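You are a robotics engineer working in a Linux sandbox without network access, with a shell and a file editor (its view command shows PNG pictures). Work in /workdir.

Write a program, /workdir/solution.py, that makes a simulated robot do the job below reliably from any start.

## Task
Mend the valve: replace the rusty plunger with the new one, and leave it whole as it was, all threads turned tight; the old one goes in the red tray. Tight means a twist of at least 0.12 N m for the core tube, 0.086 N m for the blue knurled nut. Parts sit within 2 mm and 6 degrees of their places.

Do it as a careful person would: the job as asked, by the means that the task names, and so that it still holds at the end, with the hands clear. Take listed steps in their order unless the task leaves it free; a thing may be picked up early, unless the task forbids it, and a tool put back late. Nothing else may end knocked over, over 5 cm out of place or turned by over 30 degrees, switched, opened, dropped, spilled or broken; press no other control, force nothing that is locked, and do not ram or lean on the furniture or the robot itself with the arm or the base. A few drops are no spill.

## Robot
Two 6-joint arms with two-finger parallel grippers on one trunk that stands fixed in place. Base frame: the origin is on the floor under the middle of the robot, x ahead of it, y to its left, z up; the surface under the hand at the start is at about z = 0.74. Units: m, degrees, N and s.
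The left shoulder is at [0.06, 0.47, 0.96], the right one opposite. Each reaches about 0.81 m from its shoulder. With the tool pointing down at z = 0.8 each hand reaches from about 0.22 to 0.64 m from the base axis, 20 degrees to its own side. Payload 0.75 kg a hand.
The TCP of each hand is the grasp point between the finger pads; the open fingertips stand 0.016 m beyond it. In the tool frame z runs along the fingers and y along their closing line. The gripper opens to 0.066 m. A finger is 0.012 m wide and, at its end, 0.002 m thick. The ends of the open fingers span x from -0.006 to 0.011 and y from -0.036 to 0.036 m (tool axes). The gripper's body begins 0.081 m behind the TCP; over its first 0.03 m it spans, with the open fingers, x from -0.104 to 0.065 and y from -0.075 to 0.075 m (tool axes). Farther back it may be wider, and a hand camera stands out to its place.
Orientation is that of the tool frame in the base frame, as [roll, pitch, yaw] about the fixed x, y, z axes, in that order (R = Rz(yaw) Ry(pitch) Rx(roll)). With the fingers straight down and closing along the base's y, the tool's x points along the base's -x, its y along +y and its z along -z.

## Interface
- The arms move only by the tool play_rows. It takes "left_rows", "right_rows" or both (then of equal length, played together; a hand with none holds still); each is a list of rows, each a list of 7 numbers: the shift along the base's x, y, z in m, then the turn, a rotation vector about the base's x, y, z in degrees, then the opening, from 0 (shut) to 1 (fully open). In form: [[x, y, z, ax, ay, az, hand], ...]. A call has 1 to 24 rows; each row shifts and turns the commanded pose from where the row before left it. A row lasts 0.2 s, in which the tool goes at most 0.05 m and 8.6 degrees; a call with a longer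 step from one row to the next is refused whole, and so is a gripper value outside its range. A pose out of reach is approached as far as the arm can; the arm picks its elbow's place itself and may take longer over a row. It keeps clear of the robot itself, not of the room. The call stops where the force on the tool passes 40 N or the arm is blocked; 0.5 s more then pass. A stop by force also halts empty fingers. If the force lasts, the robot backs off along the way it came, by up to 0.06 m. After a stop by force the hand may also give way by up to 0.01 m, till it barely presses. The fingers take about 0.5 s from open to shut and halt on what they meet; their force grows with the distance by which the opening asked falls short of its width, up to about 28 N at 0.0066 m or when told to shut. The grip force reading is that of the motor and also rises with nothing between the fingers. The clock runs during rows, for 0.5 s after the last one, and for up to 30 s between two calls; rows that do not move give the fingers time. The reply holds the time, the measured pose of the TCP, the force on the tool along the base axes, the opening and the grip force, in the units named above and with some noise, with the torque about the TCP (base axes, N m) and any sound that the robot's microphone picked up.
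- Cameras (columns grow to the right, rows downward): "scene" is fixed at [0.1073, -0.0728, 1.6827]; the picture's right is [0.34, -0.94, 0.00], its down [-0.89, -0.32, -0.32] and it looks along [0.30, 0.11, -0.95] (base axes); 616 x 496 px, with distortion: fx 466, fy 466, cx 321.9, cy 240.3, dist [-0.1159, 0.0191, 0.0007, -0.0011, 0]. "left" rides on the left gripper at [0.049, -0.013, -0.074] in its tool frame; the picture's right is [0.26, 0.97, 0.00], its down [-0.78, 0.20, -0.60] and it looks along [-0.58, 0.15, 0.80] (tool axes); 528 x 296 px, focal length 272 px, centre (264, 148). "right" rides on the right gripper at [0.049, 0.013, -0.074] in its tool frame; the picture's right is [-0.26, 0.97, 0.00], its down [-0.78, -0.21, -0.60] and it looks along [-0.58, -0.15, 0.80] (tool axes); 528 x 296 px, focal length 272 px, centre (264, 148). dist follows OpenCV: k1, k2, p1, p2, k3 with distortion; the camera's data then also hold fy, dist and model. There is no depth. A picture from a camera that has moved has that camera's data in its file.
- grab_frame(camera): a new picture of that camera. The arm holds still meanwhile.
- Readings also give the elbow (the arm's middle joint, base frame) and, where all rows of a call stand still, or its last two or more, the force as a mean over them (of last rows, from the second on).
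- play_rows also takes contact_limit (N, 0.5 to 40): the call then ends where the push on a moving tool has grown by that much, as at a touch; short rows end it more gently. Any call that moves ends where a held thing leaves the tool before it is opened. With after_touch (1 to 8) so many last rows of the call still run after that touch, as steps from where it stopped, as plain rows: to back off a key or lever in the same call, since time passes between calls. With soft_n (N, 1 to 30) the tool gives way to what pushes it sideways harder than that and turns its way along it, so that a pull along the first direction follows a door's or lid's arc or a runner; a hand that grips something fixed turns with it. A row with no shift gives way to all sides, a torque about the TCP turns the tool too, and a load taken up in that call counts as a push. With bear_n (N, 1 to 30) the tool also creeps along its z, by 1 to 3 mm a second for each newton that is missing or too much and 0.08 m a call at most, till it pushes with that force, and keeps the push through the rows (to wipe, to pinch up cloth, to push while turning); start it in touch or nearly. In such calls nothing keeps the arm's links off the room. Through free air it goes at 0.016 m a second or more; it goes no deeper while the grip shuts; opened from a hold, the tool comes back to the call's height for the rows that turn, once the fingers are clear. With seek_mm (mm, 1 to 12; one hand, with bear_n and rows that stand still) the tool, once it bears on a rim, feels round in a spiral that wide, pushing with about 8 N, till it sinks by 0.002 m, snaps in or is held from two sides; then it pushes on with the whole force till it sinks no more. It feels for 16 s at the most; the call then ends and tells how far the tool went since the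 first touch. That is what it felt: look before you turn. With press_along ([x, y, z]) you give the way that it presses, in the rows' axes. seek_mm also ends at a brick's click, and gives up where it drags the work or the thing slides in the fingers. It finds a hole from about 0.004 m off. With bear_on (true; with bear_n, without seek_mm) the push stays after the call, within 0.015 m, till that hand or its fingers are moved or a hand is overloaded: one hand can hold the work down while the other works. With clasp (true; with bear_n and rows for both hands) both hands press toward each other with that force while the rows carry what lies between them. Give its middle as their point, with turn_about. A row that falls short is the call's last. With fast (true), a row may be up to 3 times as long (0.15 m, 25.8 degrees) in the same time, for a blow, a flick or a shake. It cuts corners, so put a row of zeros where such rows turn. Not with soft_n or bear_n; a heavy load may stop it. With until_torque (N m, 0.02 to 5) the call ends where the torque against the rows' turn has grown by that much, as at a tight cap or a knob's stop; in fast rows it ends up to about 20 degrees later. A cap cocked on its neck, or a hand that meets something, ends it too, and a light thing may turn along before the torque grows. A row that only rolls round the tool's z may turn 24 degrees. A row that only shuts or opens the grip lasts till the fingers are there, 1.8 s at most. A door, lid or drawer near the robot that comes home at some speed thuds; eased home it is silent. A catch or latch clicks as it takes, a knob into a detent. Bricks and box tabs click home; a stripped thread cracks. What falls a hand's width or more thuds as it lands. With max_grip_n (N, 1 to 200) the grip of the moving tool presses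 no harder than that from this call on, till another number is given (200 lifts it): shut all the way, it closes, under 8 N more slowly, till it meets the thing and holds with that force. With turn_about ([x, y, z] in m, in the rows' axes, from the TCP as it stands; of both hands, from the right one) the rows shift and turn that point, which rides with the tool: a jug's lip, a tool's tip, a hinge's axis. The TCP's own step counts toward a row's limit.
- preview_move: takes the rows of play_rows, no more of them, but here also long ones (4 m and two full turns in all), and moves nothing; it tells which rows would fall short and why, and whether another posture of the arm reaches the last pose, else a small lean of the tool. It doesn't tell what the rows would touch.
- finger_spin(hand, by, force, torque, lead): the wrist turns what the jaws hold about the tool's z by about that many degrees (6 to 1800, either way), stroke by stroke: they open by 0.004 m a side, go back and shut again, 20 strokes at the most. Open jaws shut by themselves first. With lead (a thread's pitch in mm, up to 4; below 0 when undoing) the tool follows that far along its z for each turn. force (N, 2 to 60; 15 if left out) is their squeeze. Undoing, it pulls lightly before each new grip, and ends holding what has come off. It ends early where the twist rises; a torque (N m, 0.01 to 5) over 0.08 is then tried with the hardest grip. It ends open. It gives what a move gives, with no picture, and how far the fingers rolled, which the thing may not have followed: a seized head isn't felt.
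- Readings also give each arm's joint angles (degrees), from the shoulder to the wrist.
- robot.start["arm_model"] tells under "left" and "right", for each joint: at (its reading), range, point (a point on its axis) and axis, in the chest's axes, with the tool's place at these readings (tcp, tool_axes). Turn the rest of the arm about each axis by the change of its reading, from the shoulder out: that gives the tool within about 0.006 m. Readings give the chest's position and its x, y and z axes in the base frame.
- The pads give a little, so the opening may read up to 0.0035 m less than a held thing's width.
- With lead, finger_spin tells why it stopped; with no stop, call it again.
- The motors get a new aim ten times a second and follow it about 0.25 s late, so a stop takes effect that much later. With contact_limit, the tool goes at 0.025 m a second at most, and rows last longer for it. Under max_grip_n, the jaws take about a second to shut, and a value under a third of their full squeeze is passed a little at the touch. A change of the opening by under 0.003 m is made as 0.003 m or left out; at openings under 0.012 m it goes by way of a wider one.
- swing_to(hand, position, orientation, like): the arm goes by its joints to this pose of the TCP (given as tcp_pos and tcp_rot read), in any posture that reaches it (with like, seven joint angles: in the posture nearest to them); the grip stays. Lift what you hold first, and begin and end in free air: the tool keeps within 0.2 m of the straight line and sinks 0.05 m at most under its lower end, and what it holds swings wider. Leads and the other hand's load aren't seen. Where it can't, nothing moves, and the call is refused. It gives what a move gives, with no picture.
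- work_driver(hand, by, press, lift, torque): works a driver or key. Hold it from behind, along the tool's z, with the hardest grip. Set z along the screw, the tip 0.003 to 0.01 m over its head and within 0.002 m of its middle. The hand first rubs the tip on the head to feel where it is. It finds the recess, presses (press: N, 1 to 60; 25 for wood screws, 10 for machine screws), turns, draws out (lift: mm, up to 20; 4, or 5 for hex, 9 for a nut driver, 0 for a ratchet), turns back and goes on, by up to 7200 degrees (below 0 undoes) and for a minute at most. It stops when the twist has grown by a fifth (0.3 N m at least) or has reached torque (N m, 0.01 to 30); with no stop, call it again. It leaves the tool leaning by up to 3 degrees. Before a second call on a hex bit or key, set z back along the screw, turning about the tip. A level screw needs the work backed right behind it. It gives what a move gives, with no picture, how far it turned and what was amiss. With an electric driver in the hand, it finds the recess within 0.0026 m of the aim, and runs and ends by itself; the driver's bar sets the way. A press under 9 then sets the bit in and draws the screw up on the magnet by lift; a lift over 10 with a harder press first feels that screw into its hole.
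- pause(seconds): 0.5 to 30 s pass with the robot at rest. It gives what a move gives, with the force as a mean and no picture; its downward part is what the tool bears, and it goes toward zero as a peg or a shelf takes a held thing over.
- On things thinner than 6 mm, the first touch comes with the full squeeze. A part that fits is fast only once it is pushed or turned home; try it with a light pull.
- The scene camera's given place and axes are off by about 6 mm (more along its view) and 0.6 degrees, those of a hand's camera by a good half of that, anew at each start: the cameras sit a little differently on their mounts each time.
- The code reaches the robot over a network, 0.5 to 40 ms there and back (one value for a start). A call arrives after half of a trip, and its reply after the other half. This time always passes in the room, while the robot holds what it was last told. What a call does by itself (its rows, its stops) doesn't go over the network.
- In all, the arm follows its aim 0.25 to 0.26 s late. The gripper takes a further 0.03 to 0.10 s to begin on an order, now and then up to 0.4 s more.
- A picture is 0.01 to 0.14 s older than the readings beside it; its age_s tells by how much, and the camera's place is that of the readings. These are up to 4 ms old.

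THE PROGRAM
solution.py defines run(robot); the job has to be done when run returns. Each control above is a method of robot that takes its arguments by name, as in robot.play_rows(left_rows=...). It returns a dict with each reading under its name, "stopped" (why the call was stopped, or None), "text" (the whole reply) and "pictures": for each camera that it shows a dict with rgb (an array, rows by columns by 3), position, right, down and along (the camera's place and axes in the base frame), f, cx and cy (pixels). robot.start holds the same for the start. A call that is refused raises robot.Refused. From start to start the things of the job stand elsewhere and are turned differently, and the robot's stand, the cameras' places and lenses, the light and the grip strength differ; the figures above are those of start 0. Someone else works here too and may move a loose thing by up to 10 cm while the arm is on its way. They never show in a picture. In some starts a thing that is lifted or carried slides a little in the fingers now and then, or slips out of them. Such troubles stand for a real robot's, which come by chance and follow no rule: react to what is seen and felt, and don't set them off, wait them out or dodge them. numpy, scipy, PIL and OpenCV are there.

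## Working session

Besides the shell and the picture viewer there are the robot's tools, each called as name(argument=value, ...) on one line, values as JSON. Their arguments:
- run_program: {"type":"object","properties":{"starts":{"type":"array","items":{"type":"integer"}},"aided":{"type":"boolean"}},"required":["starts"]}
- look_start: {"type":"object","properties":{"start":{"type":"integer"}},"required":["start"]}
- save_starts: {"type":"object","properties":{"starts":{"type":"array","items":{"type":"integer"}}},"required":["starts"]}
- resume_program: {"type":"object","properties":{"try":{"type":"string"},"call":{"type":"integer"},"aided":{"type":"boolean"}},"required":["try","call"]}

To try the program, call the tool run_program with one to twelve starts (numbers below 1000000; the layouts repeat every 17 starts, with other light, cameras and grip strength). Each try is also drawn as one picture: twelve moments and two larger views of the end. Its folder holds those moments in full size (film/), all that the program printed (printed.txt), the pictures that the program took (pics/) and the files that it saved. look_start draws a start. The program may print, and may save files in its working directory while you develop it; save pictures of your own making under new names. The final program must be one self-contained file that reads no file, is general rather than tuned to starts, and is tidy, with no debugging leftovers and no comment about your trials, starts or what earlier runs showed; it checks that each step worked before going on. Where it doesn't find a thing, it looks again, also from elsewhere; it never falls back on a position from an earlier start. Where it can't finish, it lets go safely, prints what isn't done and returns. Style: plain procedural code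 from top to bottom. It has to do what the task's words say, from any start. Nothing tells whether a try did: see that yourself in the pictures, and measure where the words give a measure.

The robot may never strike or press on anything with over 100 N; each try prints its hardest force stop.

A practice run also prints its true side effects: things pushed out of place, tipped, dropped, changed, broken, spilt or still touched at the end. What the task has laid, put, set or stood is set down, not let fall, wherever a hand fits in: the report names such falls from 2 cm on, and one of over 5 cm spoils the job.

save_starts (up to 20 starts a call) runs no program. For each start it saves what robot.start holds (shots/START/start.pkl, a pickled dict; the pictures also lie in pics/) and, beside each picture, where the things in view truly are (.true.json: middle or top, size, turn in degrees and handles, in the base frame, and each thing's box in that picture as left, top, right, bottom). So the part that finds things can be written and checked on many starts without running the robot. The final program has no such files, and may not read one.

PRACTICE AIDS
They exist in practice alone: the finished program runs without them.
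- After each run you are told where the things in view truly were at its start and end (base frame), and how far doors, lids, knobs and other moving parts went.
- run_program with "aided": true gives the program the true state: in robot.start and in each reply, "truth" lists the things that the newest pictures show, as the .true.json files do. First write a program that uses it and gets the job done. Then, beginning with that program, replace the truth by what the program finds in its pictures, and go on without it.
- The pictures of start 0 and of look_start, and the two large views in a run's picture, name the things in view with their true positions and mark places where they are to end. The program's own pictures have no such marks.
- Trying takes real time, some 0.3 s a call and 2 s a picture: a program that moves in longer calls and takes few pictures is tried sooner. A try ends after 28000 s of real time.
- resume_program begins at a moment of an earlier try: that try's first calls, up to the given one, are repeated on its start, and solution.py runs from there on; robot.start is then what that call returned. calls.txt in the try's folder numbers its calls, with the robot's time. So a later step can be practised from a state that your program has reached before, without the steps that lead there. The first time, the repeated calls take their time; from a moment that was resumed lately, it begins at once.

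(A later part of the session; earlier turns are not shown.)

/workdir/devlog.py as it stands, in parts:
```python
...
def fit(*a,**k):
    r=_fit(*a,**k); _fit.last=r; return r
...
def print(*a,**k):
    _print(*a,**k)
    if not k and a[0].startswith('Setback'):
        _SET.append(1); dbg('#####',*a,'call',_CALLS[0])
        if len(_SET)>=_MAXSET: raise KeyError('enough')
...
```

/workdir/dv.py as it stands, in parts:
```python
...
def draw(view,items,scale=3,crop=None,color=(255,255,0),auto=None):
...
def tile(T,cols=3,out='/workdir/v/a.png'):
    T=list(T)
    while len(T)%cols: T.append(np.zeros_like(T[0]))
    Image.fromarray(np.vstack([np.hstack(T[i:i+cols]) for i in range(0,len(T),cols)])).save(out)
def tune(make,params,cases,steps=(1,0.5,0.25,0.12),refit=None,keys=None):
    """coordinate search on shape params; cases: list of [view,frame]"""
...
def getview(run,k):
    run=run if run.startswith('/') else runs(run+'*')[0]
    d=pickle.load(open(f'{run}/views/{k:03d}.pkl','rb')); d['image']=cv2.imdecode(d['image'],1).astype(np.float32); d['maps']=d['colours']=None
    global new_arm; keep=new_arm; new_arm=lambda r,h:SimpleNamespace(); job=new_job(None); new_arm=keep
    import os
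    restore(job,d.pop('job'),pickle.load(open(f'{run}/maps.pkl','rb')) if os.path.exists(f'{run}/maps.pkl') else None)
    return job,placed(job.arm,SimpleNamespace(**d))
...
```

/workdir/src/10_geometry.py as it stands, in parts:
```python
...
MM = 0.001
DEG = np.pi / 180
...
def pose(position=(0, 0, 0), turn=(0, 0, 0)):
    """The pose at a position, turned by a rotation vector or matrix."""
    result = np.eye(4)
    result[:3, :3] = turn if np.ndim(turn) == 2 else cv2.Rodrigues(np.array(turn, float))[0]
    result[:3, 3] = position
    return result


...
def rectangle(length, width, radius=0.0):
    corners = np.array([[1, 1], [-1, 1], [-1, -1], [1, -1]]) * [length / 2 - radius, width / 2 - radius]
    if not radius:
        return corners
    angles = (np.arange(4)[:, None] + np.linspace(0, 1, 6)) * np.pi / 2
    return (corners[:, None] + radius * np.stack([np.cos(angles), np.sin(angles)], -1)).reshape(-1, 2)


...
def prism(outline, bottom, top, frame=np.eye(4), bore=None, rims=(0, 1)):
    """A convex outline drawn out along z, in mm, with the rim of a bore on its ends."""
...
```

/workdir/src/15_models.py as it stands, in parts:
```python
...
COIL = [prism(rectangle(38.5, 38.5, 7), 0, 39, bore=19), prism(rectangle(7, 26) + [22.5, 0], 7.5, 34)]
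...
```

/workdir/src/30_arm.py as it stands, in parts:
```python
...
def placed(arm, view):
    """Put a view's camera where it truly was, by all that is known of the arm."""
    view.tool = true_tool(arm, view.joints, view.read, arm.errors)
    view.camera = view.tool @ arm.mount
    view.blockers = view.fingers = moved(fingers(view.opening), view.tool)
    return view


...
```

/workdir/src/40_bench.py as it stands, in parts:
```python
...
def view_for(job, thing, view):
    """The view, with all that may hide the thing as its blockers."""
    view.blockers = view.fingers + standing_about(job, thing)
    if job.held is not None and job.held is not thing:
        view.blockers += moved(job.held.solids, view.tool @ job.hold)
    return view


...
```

```bash
cd /workdir; ls runs/036_start15 runs/036_start15/film | head -40; cat runs/036_start15/printed.txt; sed -n 205,262p runs/036_start15/dev.txt | cut -c1-190; sed -n 322,345p runs/036_start9/dev.txt | cut -c1-190
```

```text
runs/036_start15:
calls.txt
dev.txt
film
film.png
maps.pkl
pics
printed.txt
solution.py
truth.pkl
views

runs/036_start15/film:
00_0s.png
01_35s.png
02_112s.png
03_156s.png
04_220s.png
05_343s.png
06_469s.png
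07_719s.png
08_840s.png
09_981s.png
10_1207s.png
11_1391s.png
Setback: stopped in row 5 (left hand): the held thing left the tool; the commanded pose is now the measured one
Setback: the nut has slid in the fingers
The valve is mended.
      .  251.6 [377.9 157.3 883.7] tilt [-0.3  0.9] q6 -159 F [1.4, -1.0, -0.2] Tz 0.07 op 0.0444 0.1  
      look 22 call 151
      = valve 0.75 n291 [ 0.1 -0.6  0.   0.2  0.  -0. ]
        .  252.6 [380.7 154.  884.1] tilt [0.5 0. ] q6 -159 F [-1.9, 2.5, -1.2] Tz 0.03 op 0.0444 0.0  
        .  253.8 [380.4 152.3 884.1] tilt [ 0.4 -0.4] q6 -159 F [-0.9, 0.7, 1.0] Tz 0.03 op 0.0444 0.1  
        .  254.9 [381.5 151.4 882.2] tilt [ 0.6 -0.7] q6 -160 F [-0.6, 0.3, 1.2] Tz 0.06 op 0.0444 0.1  
        .  256.0 [378.8 153.9 881.7] tilt [-0.1  0.1] q6 -160 F [-1.2, 1.1, 0.4] Tz 0.04 op 0.0444 0.1  
        .  257.2 [381.6 154.1 881.6] tilt [0.6 0.1] q6 -159 F [-0.9, 1.7, 0.5] Tz 0.03 op 0.0444 0.0  
        .  258.3 [380.7 153.6 881.7] tilt [ 0.4 -0.1] q6 -159 F [-2.0, 1.4, 0.4] Tz 0.02 op 0.0444 0.1  
      = settle <[380.8 154.1 881.6] z[   0    0 -100] y-24> -> True
        .  259.4 [381.1 154.3 881.6] tilt [0.5 0. ] q6 -160 F [-1.8, 1.6, 0.7] Tz 0.02 op 0.0268 22.3  
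        .  260.4 [381.2 154.3 881.6] tilt [0.5 0. ] q6 -160 F [-2.0, 1.3, 0.9] Tz 0.02 op 0.0268 22.3  
      = shut_on nut 0.028 -> True
    < grip_thread <[380.8 154.1 862.6] z[  0   0 100] y89>
    .  264.3 [381.2 153.8 882.4] tilt [0.3 0.2] q6 160 F [-2.0, 2.0, 1.3] Tz -0.05 op 0.0266 22.1  
      .  265.4 [381.  153.6 882.4] tilt [0.2 0.1] q6 159 F [-0.6, 1.5, -0.8] Tz -0.06 op 0.0266 21.8  
      .  266.8 [381.2 153.7 888.9] tilt [0.2 0.3] q6 160 F [-1.4, 1.5, -2.6] Tz -0.03 op 0.0266 21.5  
    = comes_off  -> True
    .  268.1 [381.2 153.8 905.8] tilt [0.2 0.3] q6 160 F [0.4, 0.5, -2.8] Tz -0.07 op 0.0266 22.1  
  > park  call 163
    .  276.3 [380.4 288.2 905.7] tilt [-0.2  0. ] q6 6 F [3.0, -3.0, -1.0] Tz 0.05 op 0.0266 21.4  
    .  277.3 [380.6 290.3 902. ] tilt [-0.1  0. ] q6 5 F [0.3, -0.5, 1.6] Tz 0.08 op 0.0266 22.2  
    look 23 call 167
    = hold nut True <[-1.   0.4 18.7] z[  -1    0 -100] y-113> chg [-0.5  0.4 -0.3  0.1  1.1 -0. ]
    = is_clear  -> True
    > put_down <[380.6 290.1 741.6] z[  0   0 100] y-90> call 167
      .  278.7 [380.5 290.3 901. ] tilt [ 0.6 -0.4] q6 5 F [3.9, -1.6, -0.7] Tz -0.07 op 0.0266 21.7  
      .  280.1 [380.2 288.8 788.8] tilt [ 0.7 -0.1] q6 6 F [0.4, -0.9, 1.5] Tz -0.08 op 0.0 17.8 stopped in row 5 (left hand): the held thing left the tool; the commanded pose is now the mea
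    ! put_down stopped in row 5 (left hand): the held thing left the tool; the commanded pose is now the measured one
  ! park stopped in row 5 (left hand): the held thing left the tool; the commanded pose is now the measured one
! strip stopped in row 5 (left hand): the held thing left the tool; the commanded pose is now the measured one
##### Setback: stopped in row 5 (left hand): the held thing left the tool; the commanded pose is now the measured one call 169
> free_hand  call 169
  .  281.0 [380.  288.9 788.5] tilt [ 0.6 -0.1] q6 6 F [-0.7, 0.0, 0.3] Tz 0.02 op 0.0 17.1  
  .  282.2 [379.8 289.  788.6] tilt [0.6 0. ] q6 6 F [-0.7, 0.2, -0.9] Tz -0.04 op 0.0 17.7  
  .  283.1 [379.7 289.1 788.6] tilt [0.5 0. ] q6 6 F [-1.3, 0.7, 0.3] Tz -0.05 op 0.01 0.0  
  .  285.5 [377.5 291.  897.2] tilt [0.3 0.2] q6 6 F [-0.9, 0.0, -3.3] Tz 0.04 op 0.01 0.0  
> strip  call 173
  > hunt nut call 173
    .  286.8 [377.7 291.  898.7] tilt [0.4 0.2] q6 6 F [0.4, 1.4, -1.6] Tz -0.02 op 0.066 0.1  
    .  291.8 [404.7 376.4 924.7] tilt [ 0.2 -0.1] q6 -105 F [-0.7, 0.3, -2.5] Tz 0.04 op 0.066 0.1  
    .  292.9 [405.5 376.  923. ] tilt [ 0.4 -0.2] q6 -105 F [0.1, -1.0, 1.4] Tz 0.04 op 0.066 0.0  
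    look 24 call 177
    .  298.1 [294.8 311.4 924.4] tilt [ 0.7 -0.2] q6 4 F [4.2, -1.9, 0.4] Tz -0.06 op 0.066 0.0  
    .  299.3 [292.8 311.5 922.5] tilt [ 0.  -0.1] q6 4 F [1.0, -0.6, 1.7] Tz -0.06 op 0.066 0.1  
    look 25 call 180
    .  303.6 [356.9 201.  920.4] tilt [-0.1  0.2] q6 102 F [-3.2, 4.1, -0.9] Tz -0.04 op 0.066 0.0  
    .  304.8 [357.8 200.5 921.6] tilt [-0.1  0. ] q6 101 F [-1.9, 1.3, -0.4] Tz -0.07 op 0.066 0.1  
    look 26 call 183
    .  307.8 [445.4 226.7 921.3] tilt [-0.2  0.2] q6 152 F [-5.0, 4.2, -0.5] Tz -0.03 op 0.066 0.0  
    .  308.9 [447.6 224.6 921.3] tilt [ 0.5 -0.4] q6 152 F [-0.4, 0.0, -0.7] Tz -0.02 op 0.066 0.0  
    look 27 call 186
    > recognise nut call 186
      = leads nut -> fit 0.73 m0.69 n160 <[381.8 291.4 741.2] z[  0   0 100] y-1>
      .  316.7 [341.  300.8 901.1] tilt [ 0.8 -0.2] q6 2 F [3.6, -2.6, -1.0] Tz 0.06 op 0.066 0.1  
      .  318.1 [342.1 302.  842.8] tilt [ 0.7 -0.2] q6 1 F [-1.0, -0.3, 1.8] Tz 0.05 op 0.066 0.1  
      look 28 call 190
      .  319.3 [339.  304.4 897.9] tilt [ 0.7 -0.1] q6 1 F [-0.8, 0.2, -3.0] Tz 0.06 op 0.066 0.1  
          .  380.5 [411.6  -4.2 837.6] tilt [-0.3 -5.5] q6 -39 F [4.9, -6.6, 0.3] Tz 0.02 op 0.0376 33.1  
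          .  381.5 [411.6  -4.1 837.6] tilt [-0.3 -5.5] q6 -38 F [5.6, -6.6, -0.7] Tz 0.0 op 0.0376 33.0  
        = shut_on coil 0.0385 -> True
      < grasp <[ 2.1  0.6 26.1] z[ -10    0 -100] y180>
      .  384.2 [410.3  -2.5 886.6] tilt [-0.7 -4.7] q6 -38 F [0.4, 0.0, -4.2] Tz -0.05 op 0.0376 32.8  
  > park  call 251
    .  386.4 [409.3  -2.4 902.1] tilt [-0.9 -4.8] q6 -38 F [-0.5, 0.6, -5.5] Tz -0.07 op 0.0376 33.1  
    .  388.8 [278.8 136.9 920. ] tilt [ 1.1 -0.2] q6 3 F [3.7, -5.6, -2.9] Tz -0.07 op 0.0376 32.8  
    .  390.1 [276.5 137.1 869.6] tilt [ 1.1 -1. ] q6 3 F [0.0, -0.4, 0.6] Tz 0.02 op 0.0376 32.9  
    look 26 call 255
    = hold coil True <[ 2.3 -0.1 25.3] z[ -10    0 -100] y180> chg [ 0.1 -0.1 -0.8  0.   0.2 -0.1]
    = is_clear  -> True
    > put_down <[312.3 104.7 737.6] z[  0   0 100] y-60> call 255
      .  391.8 [275.4 137.6 904.2] tilt [ 0.7 -0.8] q6 3 F [0.5, -0.8, -2.7] Tz 0.0 op 0.0 0.1 stopped in row 3 (left hand): the held thing left the tool; the commanded pose is now the measu
    ! put_down stopped in row 3 (left hand): the held thing left the tool; the commanded pose is now the measured one
  ! park stopped in row 3 (left hand): the held thing left the tool; the commanded pose is now the measured one
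! strip stopped in row 3 (left hand): the held thing left the tool; the commanded pose is now the measured one
##### Setback: stopped in row 3 (left hand): the held thing left the tool; the commanded pose is now the measured one call 256
> free_hand  call 256
  .  392.8 [275.4 137.5 904.5] tilt [ 0.8 -0.9] q6 3 F [-0.6, -0.3, 0.5] Tz -0.01 op 0.0 25.5  heard: thud
  .  393.9 [275.7 137.6 904.5] tilt [ 0.8 -0.9] q6 3 F [0.2, 0.5, -0.1] Tz -0.05 op 0.0 25.8  
  .  395.1 [275.9 137.3 904.5] tilt [ 0.8 -1. ] q6 3 F [0.6, -1.4, -0.3] Tz -0.01 op 0.0099 0.1  
  .  396.2 [275.6 137.5 904.4] tilt [ 0.8 -0.9] q6 3 F [1.4, -0.3, 0.2] Tz -0.03 op 0.0099 0.0  
> strip  call 260
```

```bash
cd /workdir; sed -n 455,490p runs/036_start2/dev.txt | cut -c1-190;  sed -n 478,512p runs/036_start11/dev.txt | cut -c1-190
```

```text
      .  505.8 [500.9 147.5 779. ] tilt [-0.6  0.3] q6 -41 F [0.5, -1.5, -2.3] Tz 0.06 op 0.0535 0.0  
      .  507.1 [500.  147.3 833.2] tilt [-0.6  0.3] q6 -41 F [-1.4, -0.8, -1.9] Tz 0.09 op 0.0535 0.1  
      look 33 call 339
      = convincing fit 0.57 m0.50 n176 <[502.8 144.5 738.5] z[  0   1 100] y14> -> True
  > fetch spring call 339
    = best_hold spring 0 -> (0.7087, <[ 3.6  0.  19. ] z[   0    0 -100] y45>)
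    > take spring <[ 3.6  0.  19. ] z[   0    0 -100] y45> call 339
      > grasp spring <[ 3.6  0.  19. ] z[   0    0 -100] y45> call 339
        .  508.8 [499.4 147.6 869.2] tilt [-0.7  0.4] q6 -41 F [-0.7, -0.3, -3.3] Tz 0.05 op 0.0535 0.0  
        .  511.0 [383.5 199.3 875.5] tilt [ 0.6 -0.1] q6 -7 F [4.4, -3.5, -0.6] Tz -0.12 op 0.0535 0.0  
        .  511.9 [381.7 197.7 873.6] tilt [ 0.7 -0.4] q6 -6 F [2.1, -0.1, 0.6] Tz -0.1 op 0.0535 0.1  
        .  513.0 [380.4 197.8 873.6] tilt [ 0.5 -0.3] q6 -5 F [0.2, 2.2, 0.6] Tz -0.05 op 0.0243 0.0  
        .  514.2 [379.8 196.4 862.3] tilt [-0.1 -0.2] q6 -6 F [-0.9, 0.4, 1.6] Tz 0.03 op 0.0243 0.0  
        look 34 call 345
        = valve 0.68 n321 [-0.2 -0.3  0.   0.1 -0.2 -0. ]
        > lower <[380.  197.4 838.4] z[   0    0 -100] y136> call 345
          .  515.5 [379.9 197.2 856.2] tilt [-0.1 -0. ] q6 -6 F [0.4, -0.2, 0.9] Tz 0.09 op 0.0243 0.0  
          .  516.6 [380.4 197.4 850.4] tilt [ 0.1 -0. ] q6 -6 F [0.9, -0.9, 1.6] Tz 0.1 op 0.0243 0.0  
          .  517.7 [380.9 197.4 844.8] tilt [-0.   0.2] q6 -6 F [1.3, -0.6, 1.0] Tz 0.1 op 0.0243 0.1  
          .  518.9 [379.6 197.7 841.3] tilt [-0.2  0.2] q6 -6 F [-0.3, -1.5, 1.1] Tz 0.08 op 0.0243 0.0  
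          .  520.0 [379.9 197.8 839.9] tilt [-0.1  0.1] q6 -6 F [-0.7, 1.1, 2.7] Tz 0.08 op 0.0243 0.1  
          .  521.1 [380.2 197.3 838.4] tilt [ 0.1 -0.1] q6 -6 F [-0.3, -0.8, 1.9] Tz 0.09 op 0.0243 0.1  
        < lower 5.253e-05
          .  523.3 [379.  197.6 837.2] tilt [-0.3 -0.1] q6 -6 F [-0.5, 1.0, 4.7] Tz 0.1 op 0.0078 20.4  
          .  524.2 [379.1 197.6 837.2] tilt [-0.3 -0.1] q6 -6 F [-0.4, 0.9, 5.3] Tz 0.07 op 0.0078 19.9  
        = shut_on spring 0.0121 -> False
      ! grasp the fingers missed the spring
    ! take the fingers missed the spring
  ! fetch the fingers missed the spring
! strip the fingers missed the spring
##### Setback: the fingers missed the spring call 353
> free_hand  call 353
  .  525.4 [379.2 197.7 837.2] tilt [-0.2  0. ] q6 -6 F [-0.9, 1.2, -1.5] Tz 0.07 op 0.0078 20.4  
  .  526.5 [379.1 197.3 837.3] tilt [-0.3 -0.1] q6 -6 F [-0.5, 0.5, -0.7] Tz 0.03 op 0.0186 0.1  
  .  527.6 [378.6 197.2 860.8] tilt [-0.3 -0.1] q6 -6 F [0.6, 0.8, -3.3] Tz -0.02 op 0.0186 0.0  
> strip  call 356
      .  535.4 [284.4 143.6 783.2] tilt [-0.2 -0.3] q6 -34 F [-0.3, 0.7, -2.1] Tz 0.01 op 0.0535 0.1  
      .  536.7 [284.2 143.  831.4] tilt [-0.3 -0.1] q6 -34 F [-0.8, 0.7, -2.9] Tz -0.04 op 0.0535 0.0  
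      look 33 call 363
      = convincing fit 0.63 m0.47 n185 <[284.4 141.3 738.4] z[  0   1 100] y-121> -> True
  > fetch spring call 363
    = best_hold spring 0 -> (0.2415, <[ 3.6  0.  19. ] z[   0    0 -100] y45>)
    > take spring <[ 3.6  0.  19. ] z[   0    0 -100] y45> call 363
      > grasp spring <[ 3.6  0.  19. ] z[   0    0 -100] y45> call 363
        .  538.2 [283.3 144.4 871.7] tilt [-0.3 -0.2] q6 -34 F [-0.8, 0.2, -2.7] Tz -0.01 op 0.0535 0.1  
        .  540.6 [391.8  56.6 870. ] tilt [ 0.4 -0. ] q6 8 F [-6.4, 6.2, -0.6] Tz -0.08 op 0.0535 0.0  
        .  541.7 [391.9  56.1 868.5] tilt [-0.2  0.3] q6 8 F [-5.6, 5.2, 0.7] Tz -0.09 op 0.0535 0.1  
        .  542.9 [391.8  56.  868.1] tilt [-0.3  0.3] q6 9 F [-5.1, 6.3, 0.8] Tz -0.05 op 0.0244 0.0  
        .  544.0 [393.1  54.  863.3] tilt [ 0.3 -0.6] q6 9 F [1.9, -2.6, 1.0] Tz 0.05 op 0.0244 0.0  
        look 34 call 369
        = valve 0.70 n264 [-0.4  0.4  0.2  0.1 -0.  -0.1]
        > lower <[390.8  56.3 837.9] z[   0    0 -100] y136> call 369
          .  545.2 [391.5  56.1 854.1] tilt [-0.2  0. ] q6 8 F [1.6, -2.6, 1.4] Tz -0.06 op 0.0244 0.1  
          .  546.4 [390.2  57.2 846.7] tilt [-0.6  0.5] q6 8 F [-0.5, 1.1, 2.3] Tz -0.1 op 0.0244 0.0  
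          .  547.5 [390.3  57.  840.2] tilt [-0.7  0.4] q6 8 F [-0.4, 1.9, 0.9] Tz -0.06 op 0.0244 0.0  
          .  548.7 [390.4  56.  839.1] tilt [-0.6  0.1] q6 8 F [1.5, -2.6, 1.4] Tz -0.07 op 0.0244 0.0  
          .  549.8 [390.5  57.  835.5] tilt [-0.5  0.4] q6 9 F [1.8, -1.6, 1.1] Tz -0.04 op 0.0244 0.0  
        < lower -0.002417
          .  551.5 [390.4  57.3 834.5] tilt [-0.5  0.4] q6 9 F [0.5, -0.2, 3.0] Tz -0.03 op 0.0118 10.2  
          .  552.5 [390.4  57.3 834.5] tilt [-0.5  0.4] q6 9 F [-0.2, -1.1, 3.2] Tz 0.0 op 0.0118 9.9  
        = shut_on spring 0.0121 -> True
      < grasp <[ 2.5 -0.4 15.6] z[   1    0 -100] y45>
      .  553.8 [390.7  57.6 844.7] tilt [-0.7  0.8] q6 9 F [2.3, -1.8, -2.3] Tz -0.03 op 0.0118 10.1  
  > park  call 377
  ! park there is no room to put the spring down
! strip there is no room to put the spring down
##### Setback: there is no room to put the spring down call 377
> free_hand  call 377
  .  555.6 [390.7  57.3 845.1] tilt [-0.6  0.7] q6 9 F [1.0, -2.7, -2.5] Tz -0.01 op 0.0118 10.5  
  .  556.8 [390.4  57.5 859.4] tilt [-0.7  0.8] q6 9 F [0.1, -1.5, -1.4] Tz -0.07 op 0.0118 10.1  
  > park  call 379
```

```bash
cd /workdir; sed -n 490,545p runs/036_start2/dev.txt | grep -v '^ *\. ' | cut -c1-190; cat > t29.py <<'E'
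from dv import *
T=[]
for k in (33,34,35,36):
    job,v=getview('036_start2',k)
    T.append(draw(v,[],scale=2))
tile(T,2)
E
python t29.py
```

```text
> strip  call 356
  > in_valve spring call 356
    look 35 call 360
    = valve 0.70 n447 [ 0.2 -0.3  0.1  0.1 -0.1  0. ]
    = match fit 0.21 m0.00 n40 <[377.2 199.8 818.6] z[  0   0 100] y90>
    look 36 call 363
    = valve 0.70 n391 [ 0.3  0.2  0.   0.  -0.1  0.1]
    = match fit 0.31 m0.00 n47 <[377.8 200.  820. ] z[  0   0 100] y91>
  < in_valve False
  > hunt spring call 363
    look 37 call 366
    look 38 call 369
    look 39 call 372
    look 40 call 375
    > recognise spring call 375
      = leads spring -> fit 0.66 m0.40 n100 <[530.2 225.3 739.2] z[  0   0 100] y-0>
      look 41 call 379
      look 42 call 383
      = leads spring -> fit 0.69 m0.52 n75 <[531.1 221.7 739.5] z[  0   0 100] y-0>
      = convincing fit 0.69 m0.52 n75 <[531.1 221.7 739.5] z[  0   0 100] y-0> -> True
    < recognise True
> discard  call 383
  > fetch rusty plunger call 383
    = best_hold rusty plunger 0 -> (0.02775, <[ 3.6  0.  40. ] z[   0    0 -100] y45>)
    > take rusty plunger <[ 3.6  0.  40. ] z[   0    0 -100] y45> call 383
      > grasp rusty plunger <[ 3.6  0.  40. ] z[   0    0 -100] y45> call 383
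        look 43 call 389
        = valve 0.67 n332 [-0.1 -0.4  0.1  0.1 -0.2 -0. ]
        > lower <[380.2 197.2 821.5] z[   0    0 -100] y136> call 389
```

View /workdir/v/a.png

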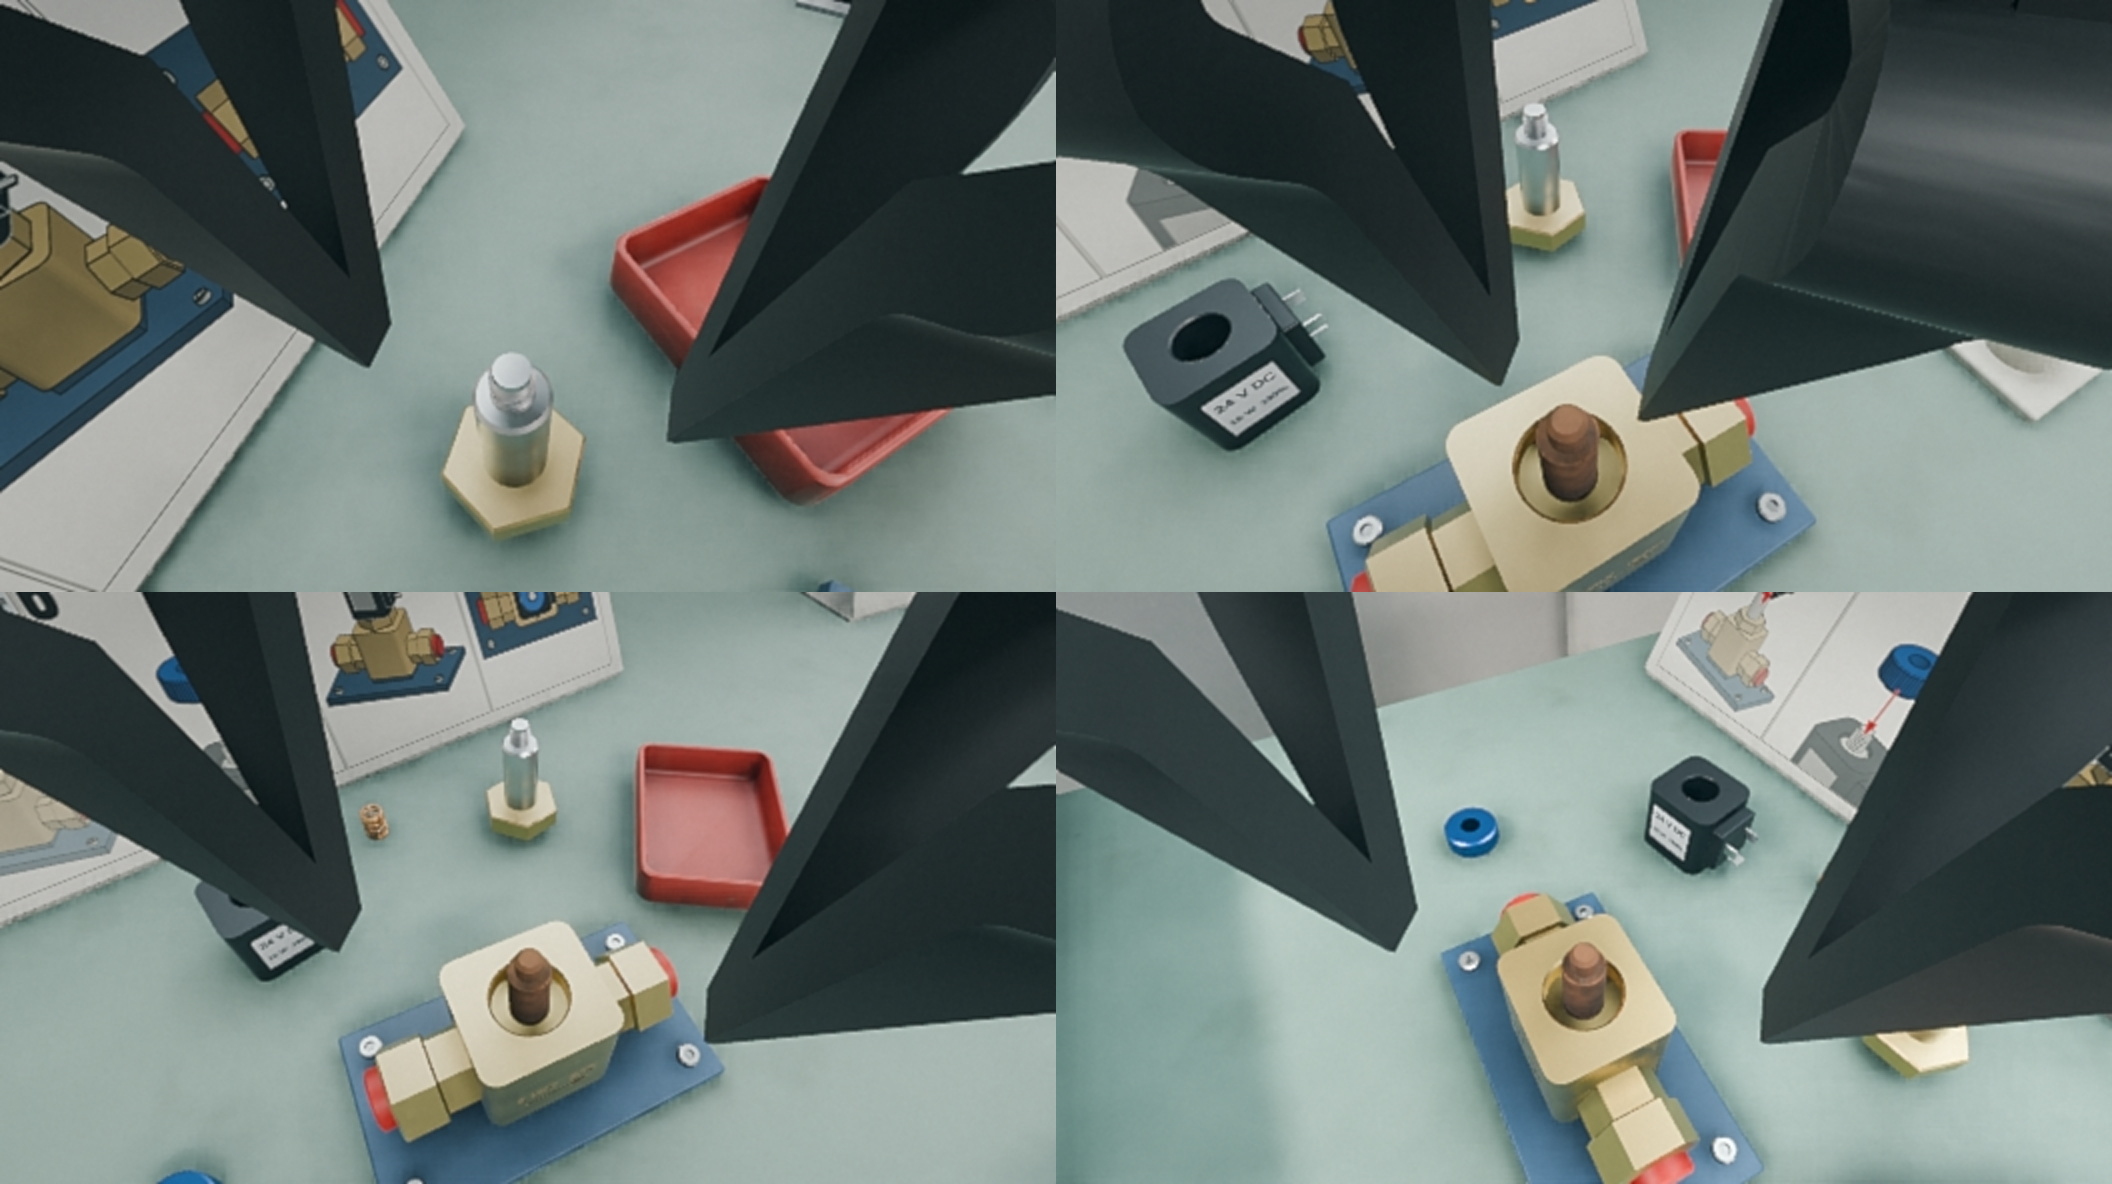

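```bash
cd /workdir; sed -n 425,456p runs/036_start2/dev.txt | cut -c1-190; grep -c heard runs/036_start*/dev.txt;  cat > t29.py <<'E'
from dv import *
T=[]
for k in (31,32):
    job,v=getview('036_start2',k)
    T.append(draw(v,[],scale=2))
tile(T,2)
for k in range(28,38):
    job,v=getview('036_start2',k)
    print(k,[ (n,t.get('middle')) for n,t in v.truth.items() if 'spring' in n])
E
python t29.py
```

```text
    = comes_off  -> True
    .  471.9 [378.  198.4 886.9] tilt [-1.  -0.7] q6 158 F [-0.8, -0.2, -4.5] Tz -0.04 op 0.0354 32.5  
  > park  call 313
    .  481.1 [506.1 145.5 881.2] tilt [-0.2  1.3] q6 -40 F [-7.6, 5.0, -1.9] Tz 0.11 op 0.0354 33.5  
    .  482.0 [505.3 145.3 869.5] tilt [-0.1  0.8] q6 -41 F [7.9, -5.5, -1.7] Tz 0.05 op 0.0354 32.9  
    look 32 call 317
    = hold core tube True <[ 0.7 -1.  26.4] z[   0    0 -100] y90> chg [ 0.5 -0.6  0.4 -0.4  0.3  0. ]
    = is_clear  -> True
    > put_down <[503.  145.3 739.4] z[  0   0 100] y15> call 317
      .  483.4 [504.7 145.5 876.8] tilt [-0.5  1. ] q6 -41 F [1.2, -0.3, -4.8] Tz 0.06 op 0.0354 32.8  heard: thud
      .  484.3 [504.3 143.5 881.6] tilt [ 0.3 -0.1] q6 -41 F [9.1, -7.1, -2.2] Tz 0.03 op 0.0354 33.4  
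      .  485.6 [505.4 146.1 799.1] tilt [ 0.7 -0.6] q6 -41 F [0.5, -0.9, 0.4] Tz 0.07 op 0.0354 32.4  
      > lower <[504.  144.8 758.8] z[   0    0 -100] y105> call 320
        .  486.8 [503.1 147.8 790.2] tilt [ 0.1 -0.3] q6 -41 F [0.9, -1.0, 0.9] Tz 0.1 op 0.0354 32.9  
        .  487.9 [501.1 147.1 782.3] tilt [-0.  -0.7] q6 -42 F [0.6, -0.3, 0.5] Tz 0.06 op 0.0354 33.0  
        .  489.1 [501.7 147.6 774.6] tilt [ 0.  -0.6] q6 -41 F [-1.7, 1.6, 0.2] Tz 0.11 op 0.0354 32.7  
        .  490.2 [502.  146.5 771.5] tilt [ 0.1 -0.9] q6 -42 F [-3.0, 0.8, 0.5] Tz 0.11 op 0.0354 32.8  
        .  491.3 [503.7 145.2 770.3] tilt [ 0.6 -1.2] q6 -42 F [-1.9, 2.9, -0.6] Tz 0.1 op 0.0354 33.0  
        .  492.6 [503.  146.7 766.7] tilt [ 0.3 -0.7] q6 -41 F [-1.1, 1.4, 0.2] Tz 0.06 op 0.0354 33.0  
        .  493.7 [504.3 146.  766.7] tilt [ 0.6 -0.9] q6 -41 F [-1.6, 1.6, -0.2] Tz 0.11 op 0.0354 32.6  
        .  494.9 [504.1 145.7 765.4] tilt [ 0.5 -0.9] q6 -41 F [-3.9, 1.9, -0.8] Tz 0.03 op 0.0354 32.8  
        .  496.0 [504.3 145.3 765.3] tilt [ 0.2 -0.8] q6 -41 F [-5.6, 3.6, 1.5] Tz 0.07 op 0.0354 32.7  
        .  497.2 [504.1 144.5 765.3] tilt [ 0.2 -0.9] q6 -42 F [-2.9, 1.5, 3.8] Tz 0.06 op 0.0354 33.0  
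        .  498.4 [504.8 144.2 765.2] tilt [ 0.4 -1. ] q6 -41 F [-4.7, 2.6, 3.5] Tz 0.09 op 0.0354 33.0  
        .  499.5 [504.2 144.9 765.2] tilt [ 0.2 -0.6] q6 -41 F [-4.9, 2.9, 2.8] Tz 0.08 op 0.0354 33.1  
        .  500.6 [504.3 144.8 765.2] tilt [ 0.3 -0.5] q6 -41 F [-5.1, 3.5, 5.2] Tz 0.13 op 0.0354 33.1  
        .  501.8 [504.7 144.6 765.1] tilt [ 0.4 -0.5] q6 -41 F [-1.2, 0.7, 7.7] Tz 0.15 op 0.0354 32.7  
      < lower 0.006313
      .  502.9 [504.2 145.4 765.2] tilt [ 0.2 -0.2] q6 -41 F [4.6, -2.6, 0.4] Tz 0.11 op 0.0354 33.2  
      .  504.4 [503.8 146.2 763.9] tilt [ 0.3 -0.1] q6 -41 F [3.2, -3.5, -0.4] Tz 0.14 op 0.0535 0.1  
      .  505.8 [500.9 147.5 779. ] tilt [-0.6  0.3] q6 -41 F [0.5, -1.5, -2.3] Tz 0.06 op 0.0535 0.0  
      .  507.1 [500.  147.3 833.2] tilt [-0.6  0.3] q6 -41 F [-1.4, -0.8, -1.9] Tz 0.09 op 0.0535 0.1  
runs/036_start0/dev.txt:0
runs/036_start10/dev.txt:0
runs/036_start11/dev.txt:0
runs/036_start12/dev.txt:0
runs/036_start13/dev.txt:0
runs/036_start15/dev.txt:0
runs/036_start16/dev.txt:0
runs/036_start2/dev.txt:1
runs/036_start4/dev.txt:0
runs/036_start6/dev.txt:0
runs/036_start8/dev.txt:0
runs/036_start9/dev.txt:2
28 []
29 []
30 []
31 []
32 []
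33 []
34 []
35 []
36 [('plunger spring', None)]
37 [('plunger spring', None)]
```

View /workdir/v/a.png

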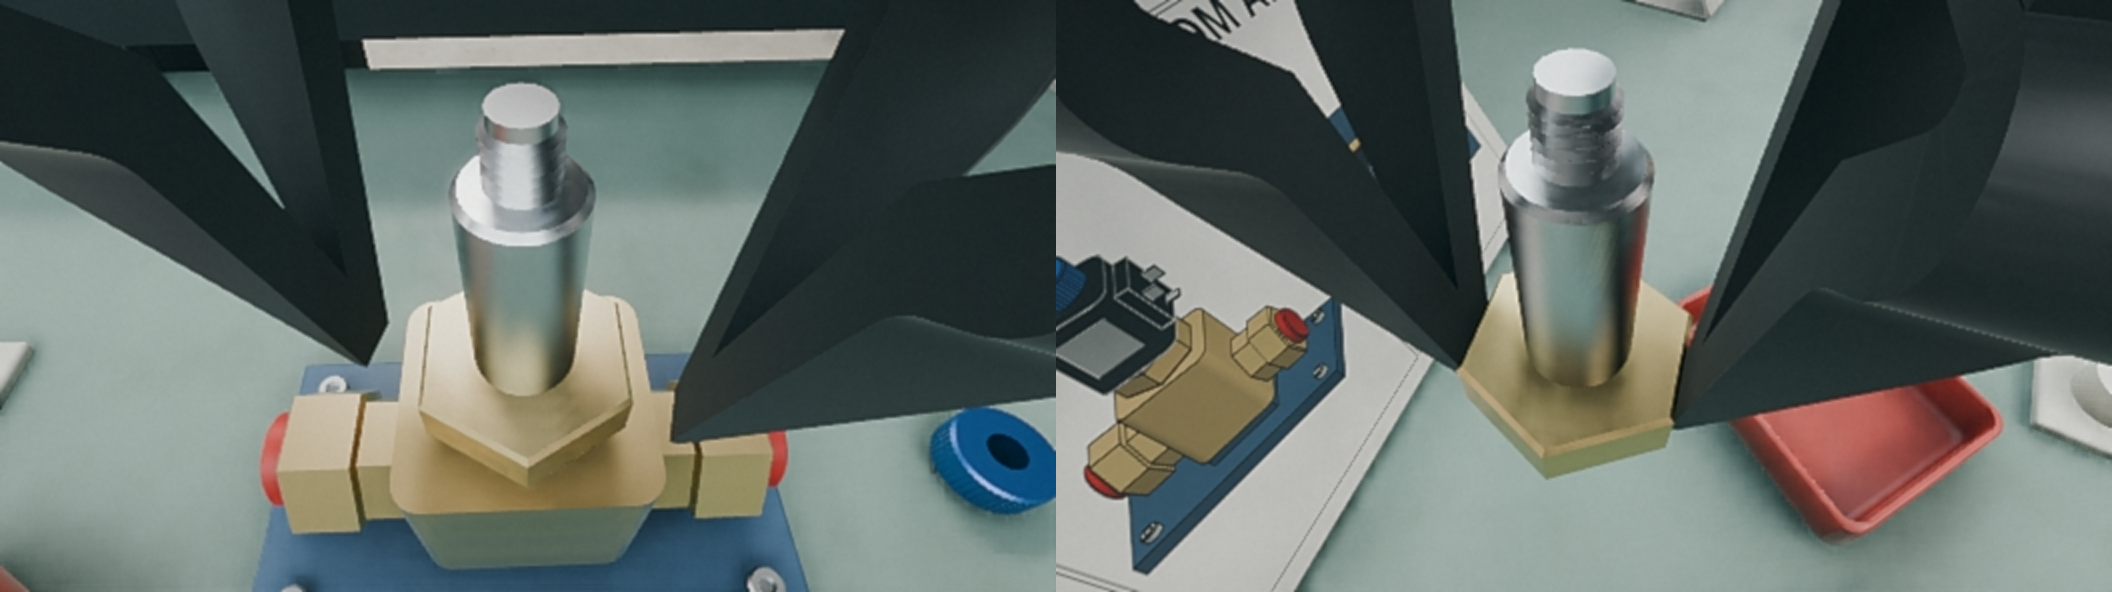

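```bash
cd /workdir; cat > t30.py <<'E'
from dv import *
T=[]
for k in range(1,9):
    job,v=getview('036_start2',k)
    job2,_=getview('036_start2',14)
    v=placed(job2.arm,v)
    f=job2.valve@job2.coil.seat
    T.append(draw(v,[(COIL,f)],scale=4,auto=(480,400),color=(255,0,0)))
tile(T,4)
E
python t30.py
```

```text
(no output)
```

View /workdir/v/a.png

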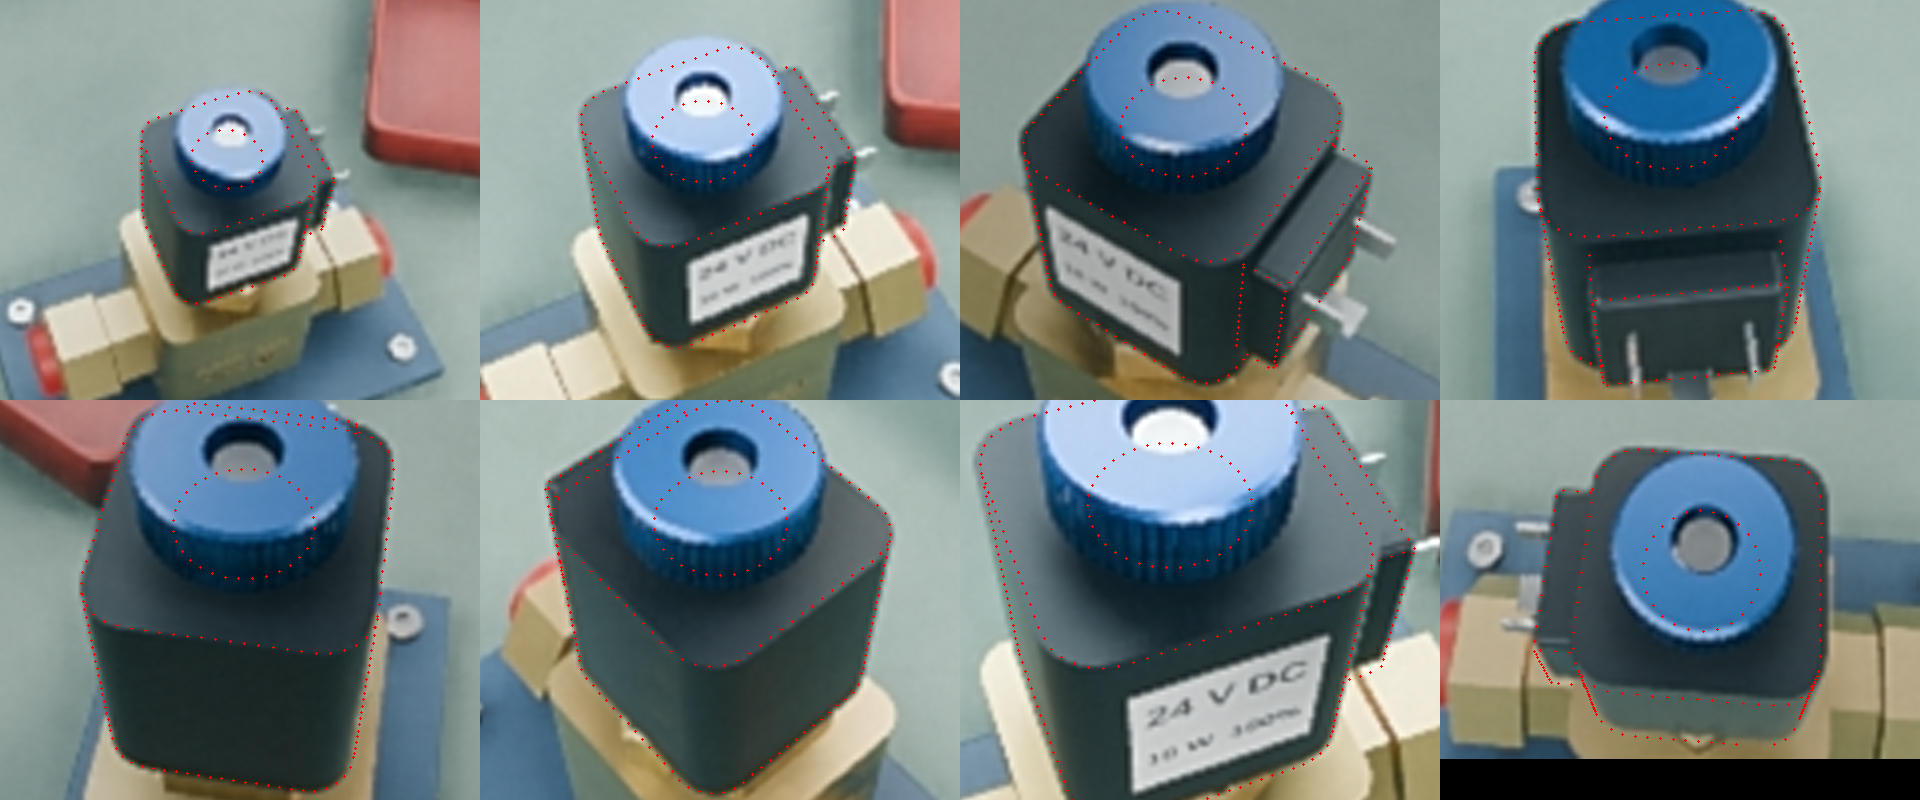

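```bash
cd /workdir; cat > t31.py <<'E'
from dv import *
cases=[]
for run in ('036_start2','036_start4','036_start13','036_start15'):
    job2,_=getview(run,14)
    for k in range(1,14):
        job,v=getview(run,k); v=placed(job2.arm,v)
        f=job2.valve@job2.coil.seat
        view_for(job2,job2.coil,v)
        r=fit([v],COIL,f,[1*MM]*3+[.5*DEG]*3)
        if r.score>.4 and r.count>80: cases.append([v,r.pose])
print(len(cases))
def make(w,h,z,x): return COIL+[prism(rectangle(w,h)+[x,z],19.2,19.3,pose(turn=X*np.pi/2),rims=[1])]
print(tune(make,dict(w=27,h=20,z=20,x=0),cases))
E
python t31.py
```

```text
38
{'w': 24, 'h': 23, 'z': 20.13, 'x': 0.12}
```

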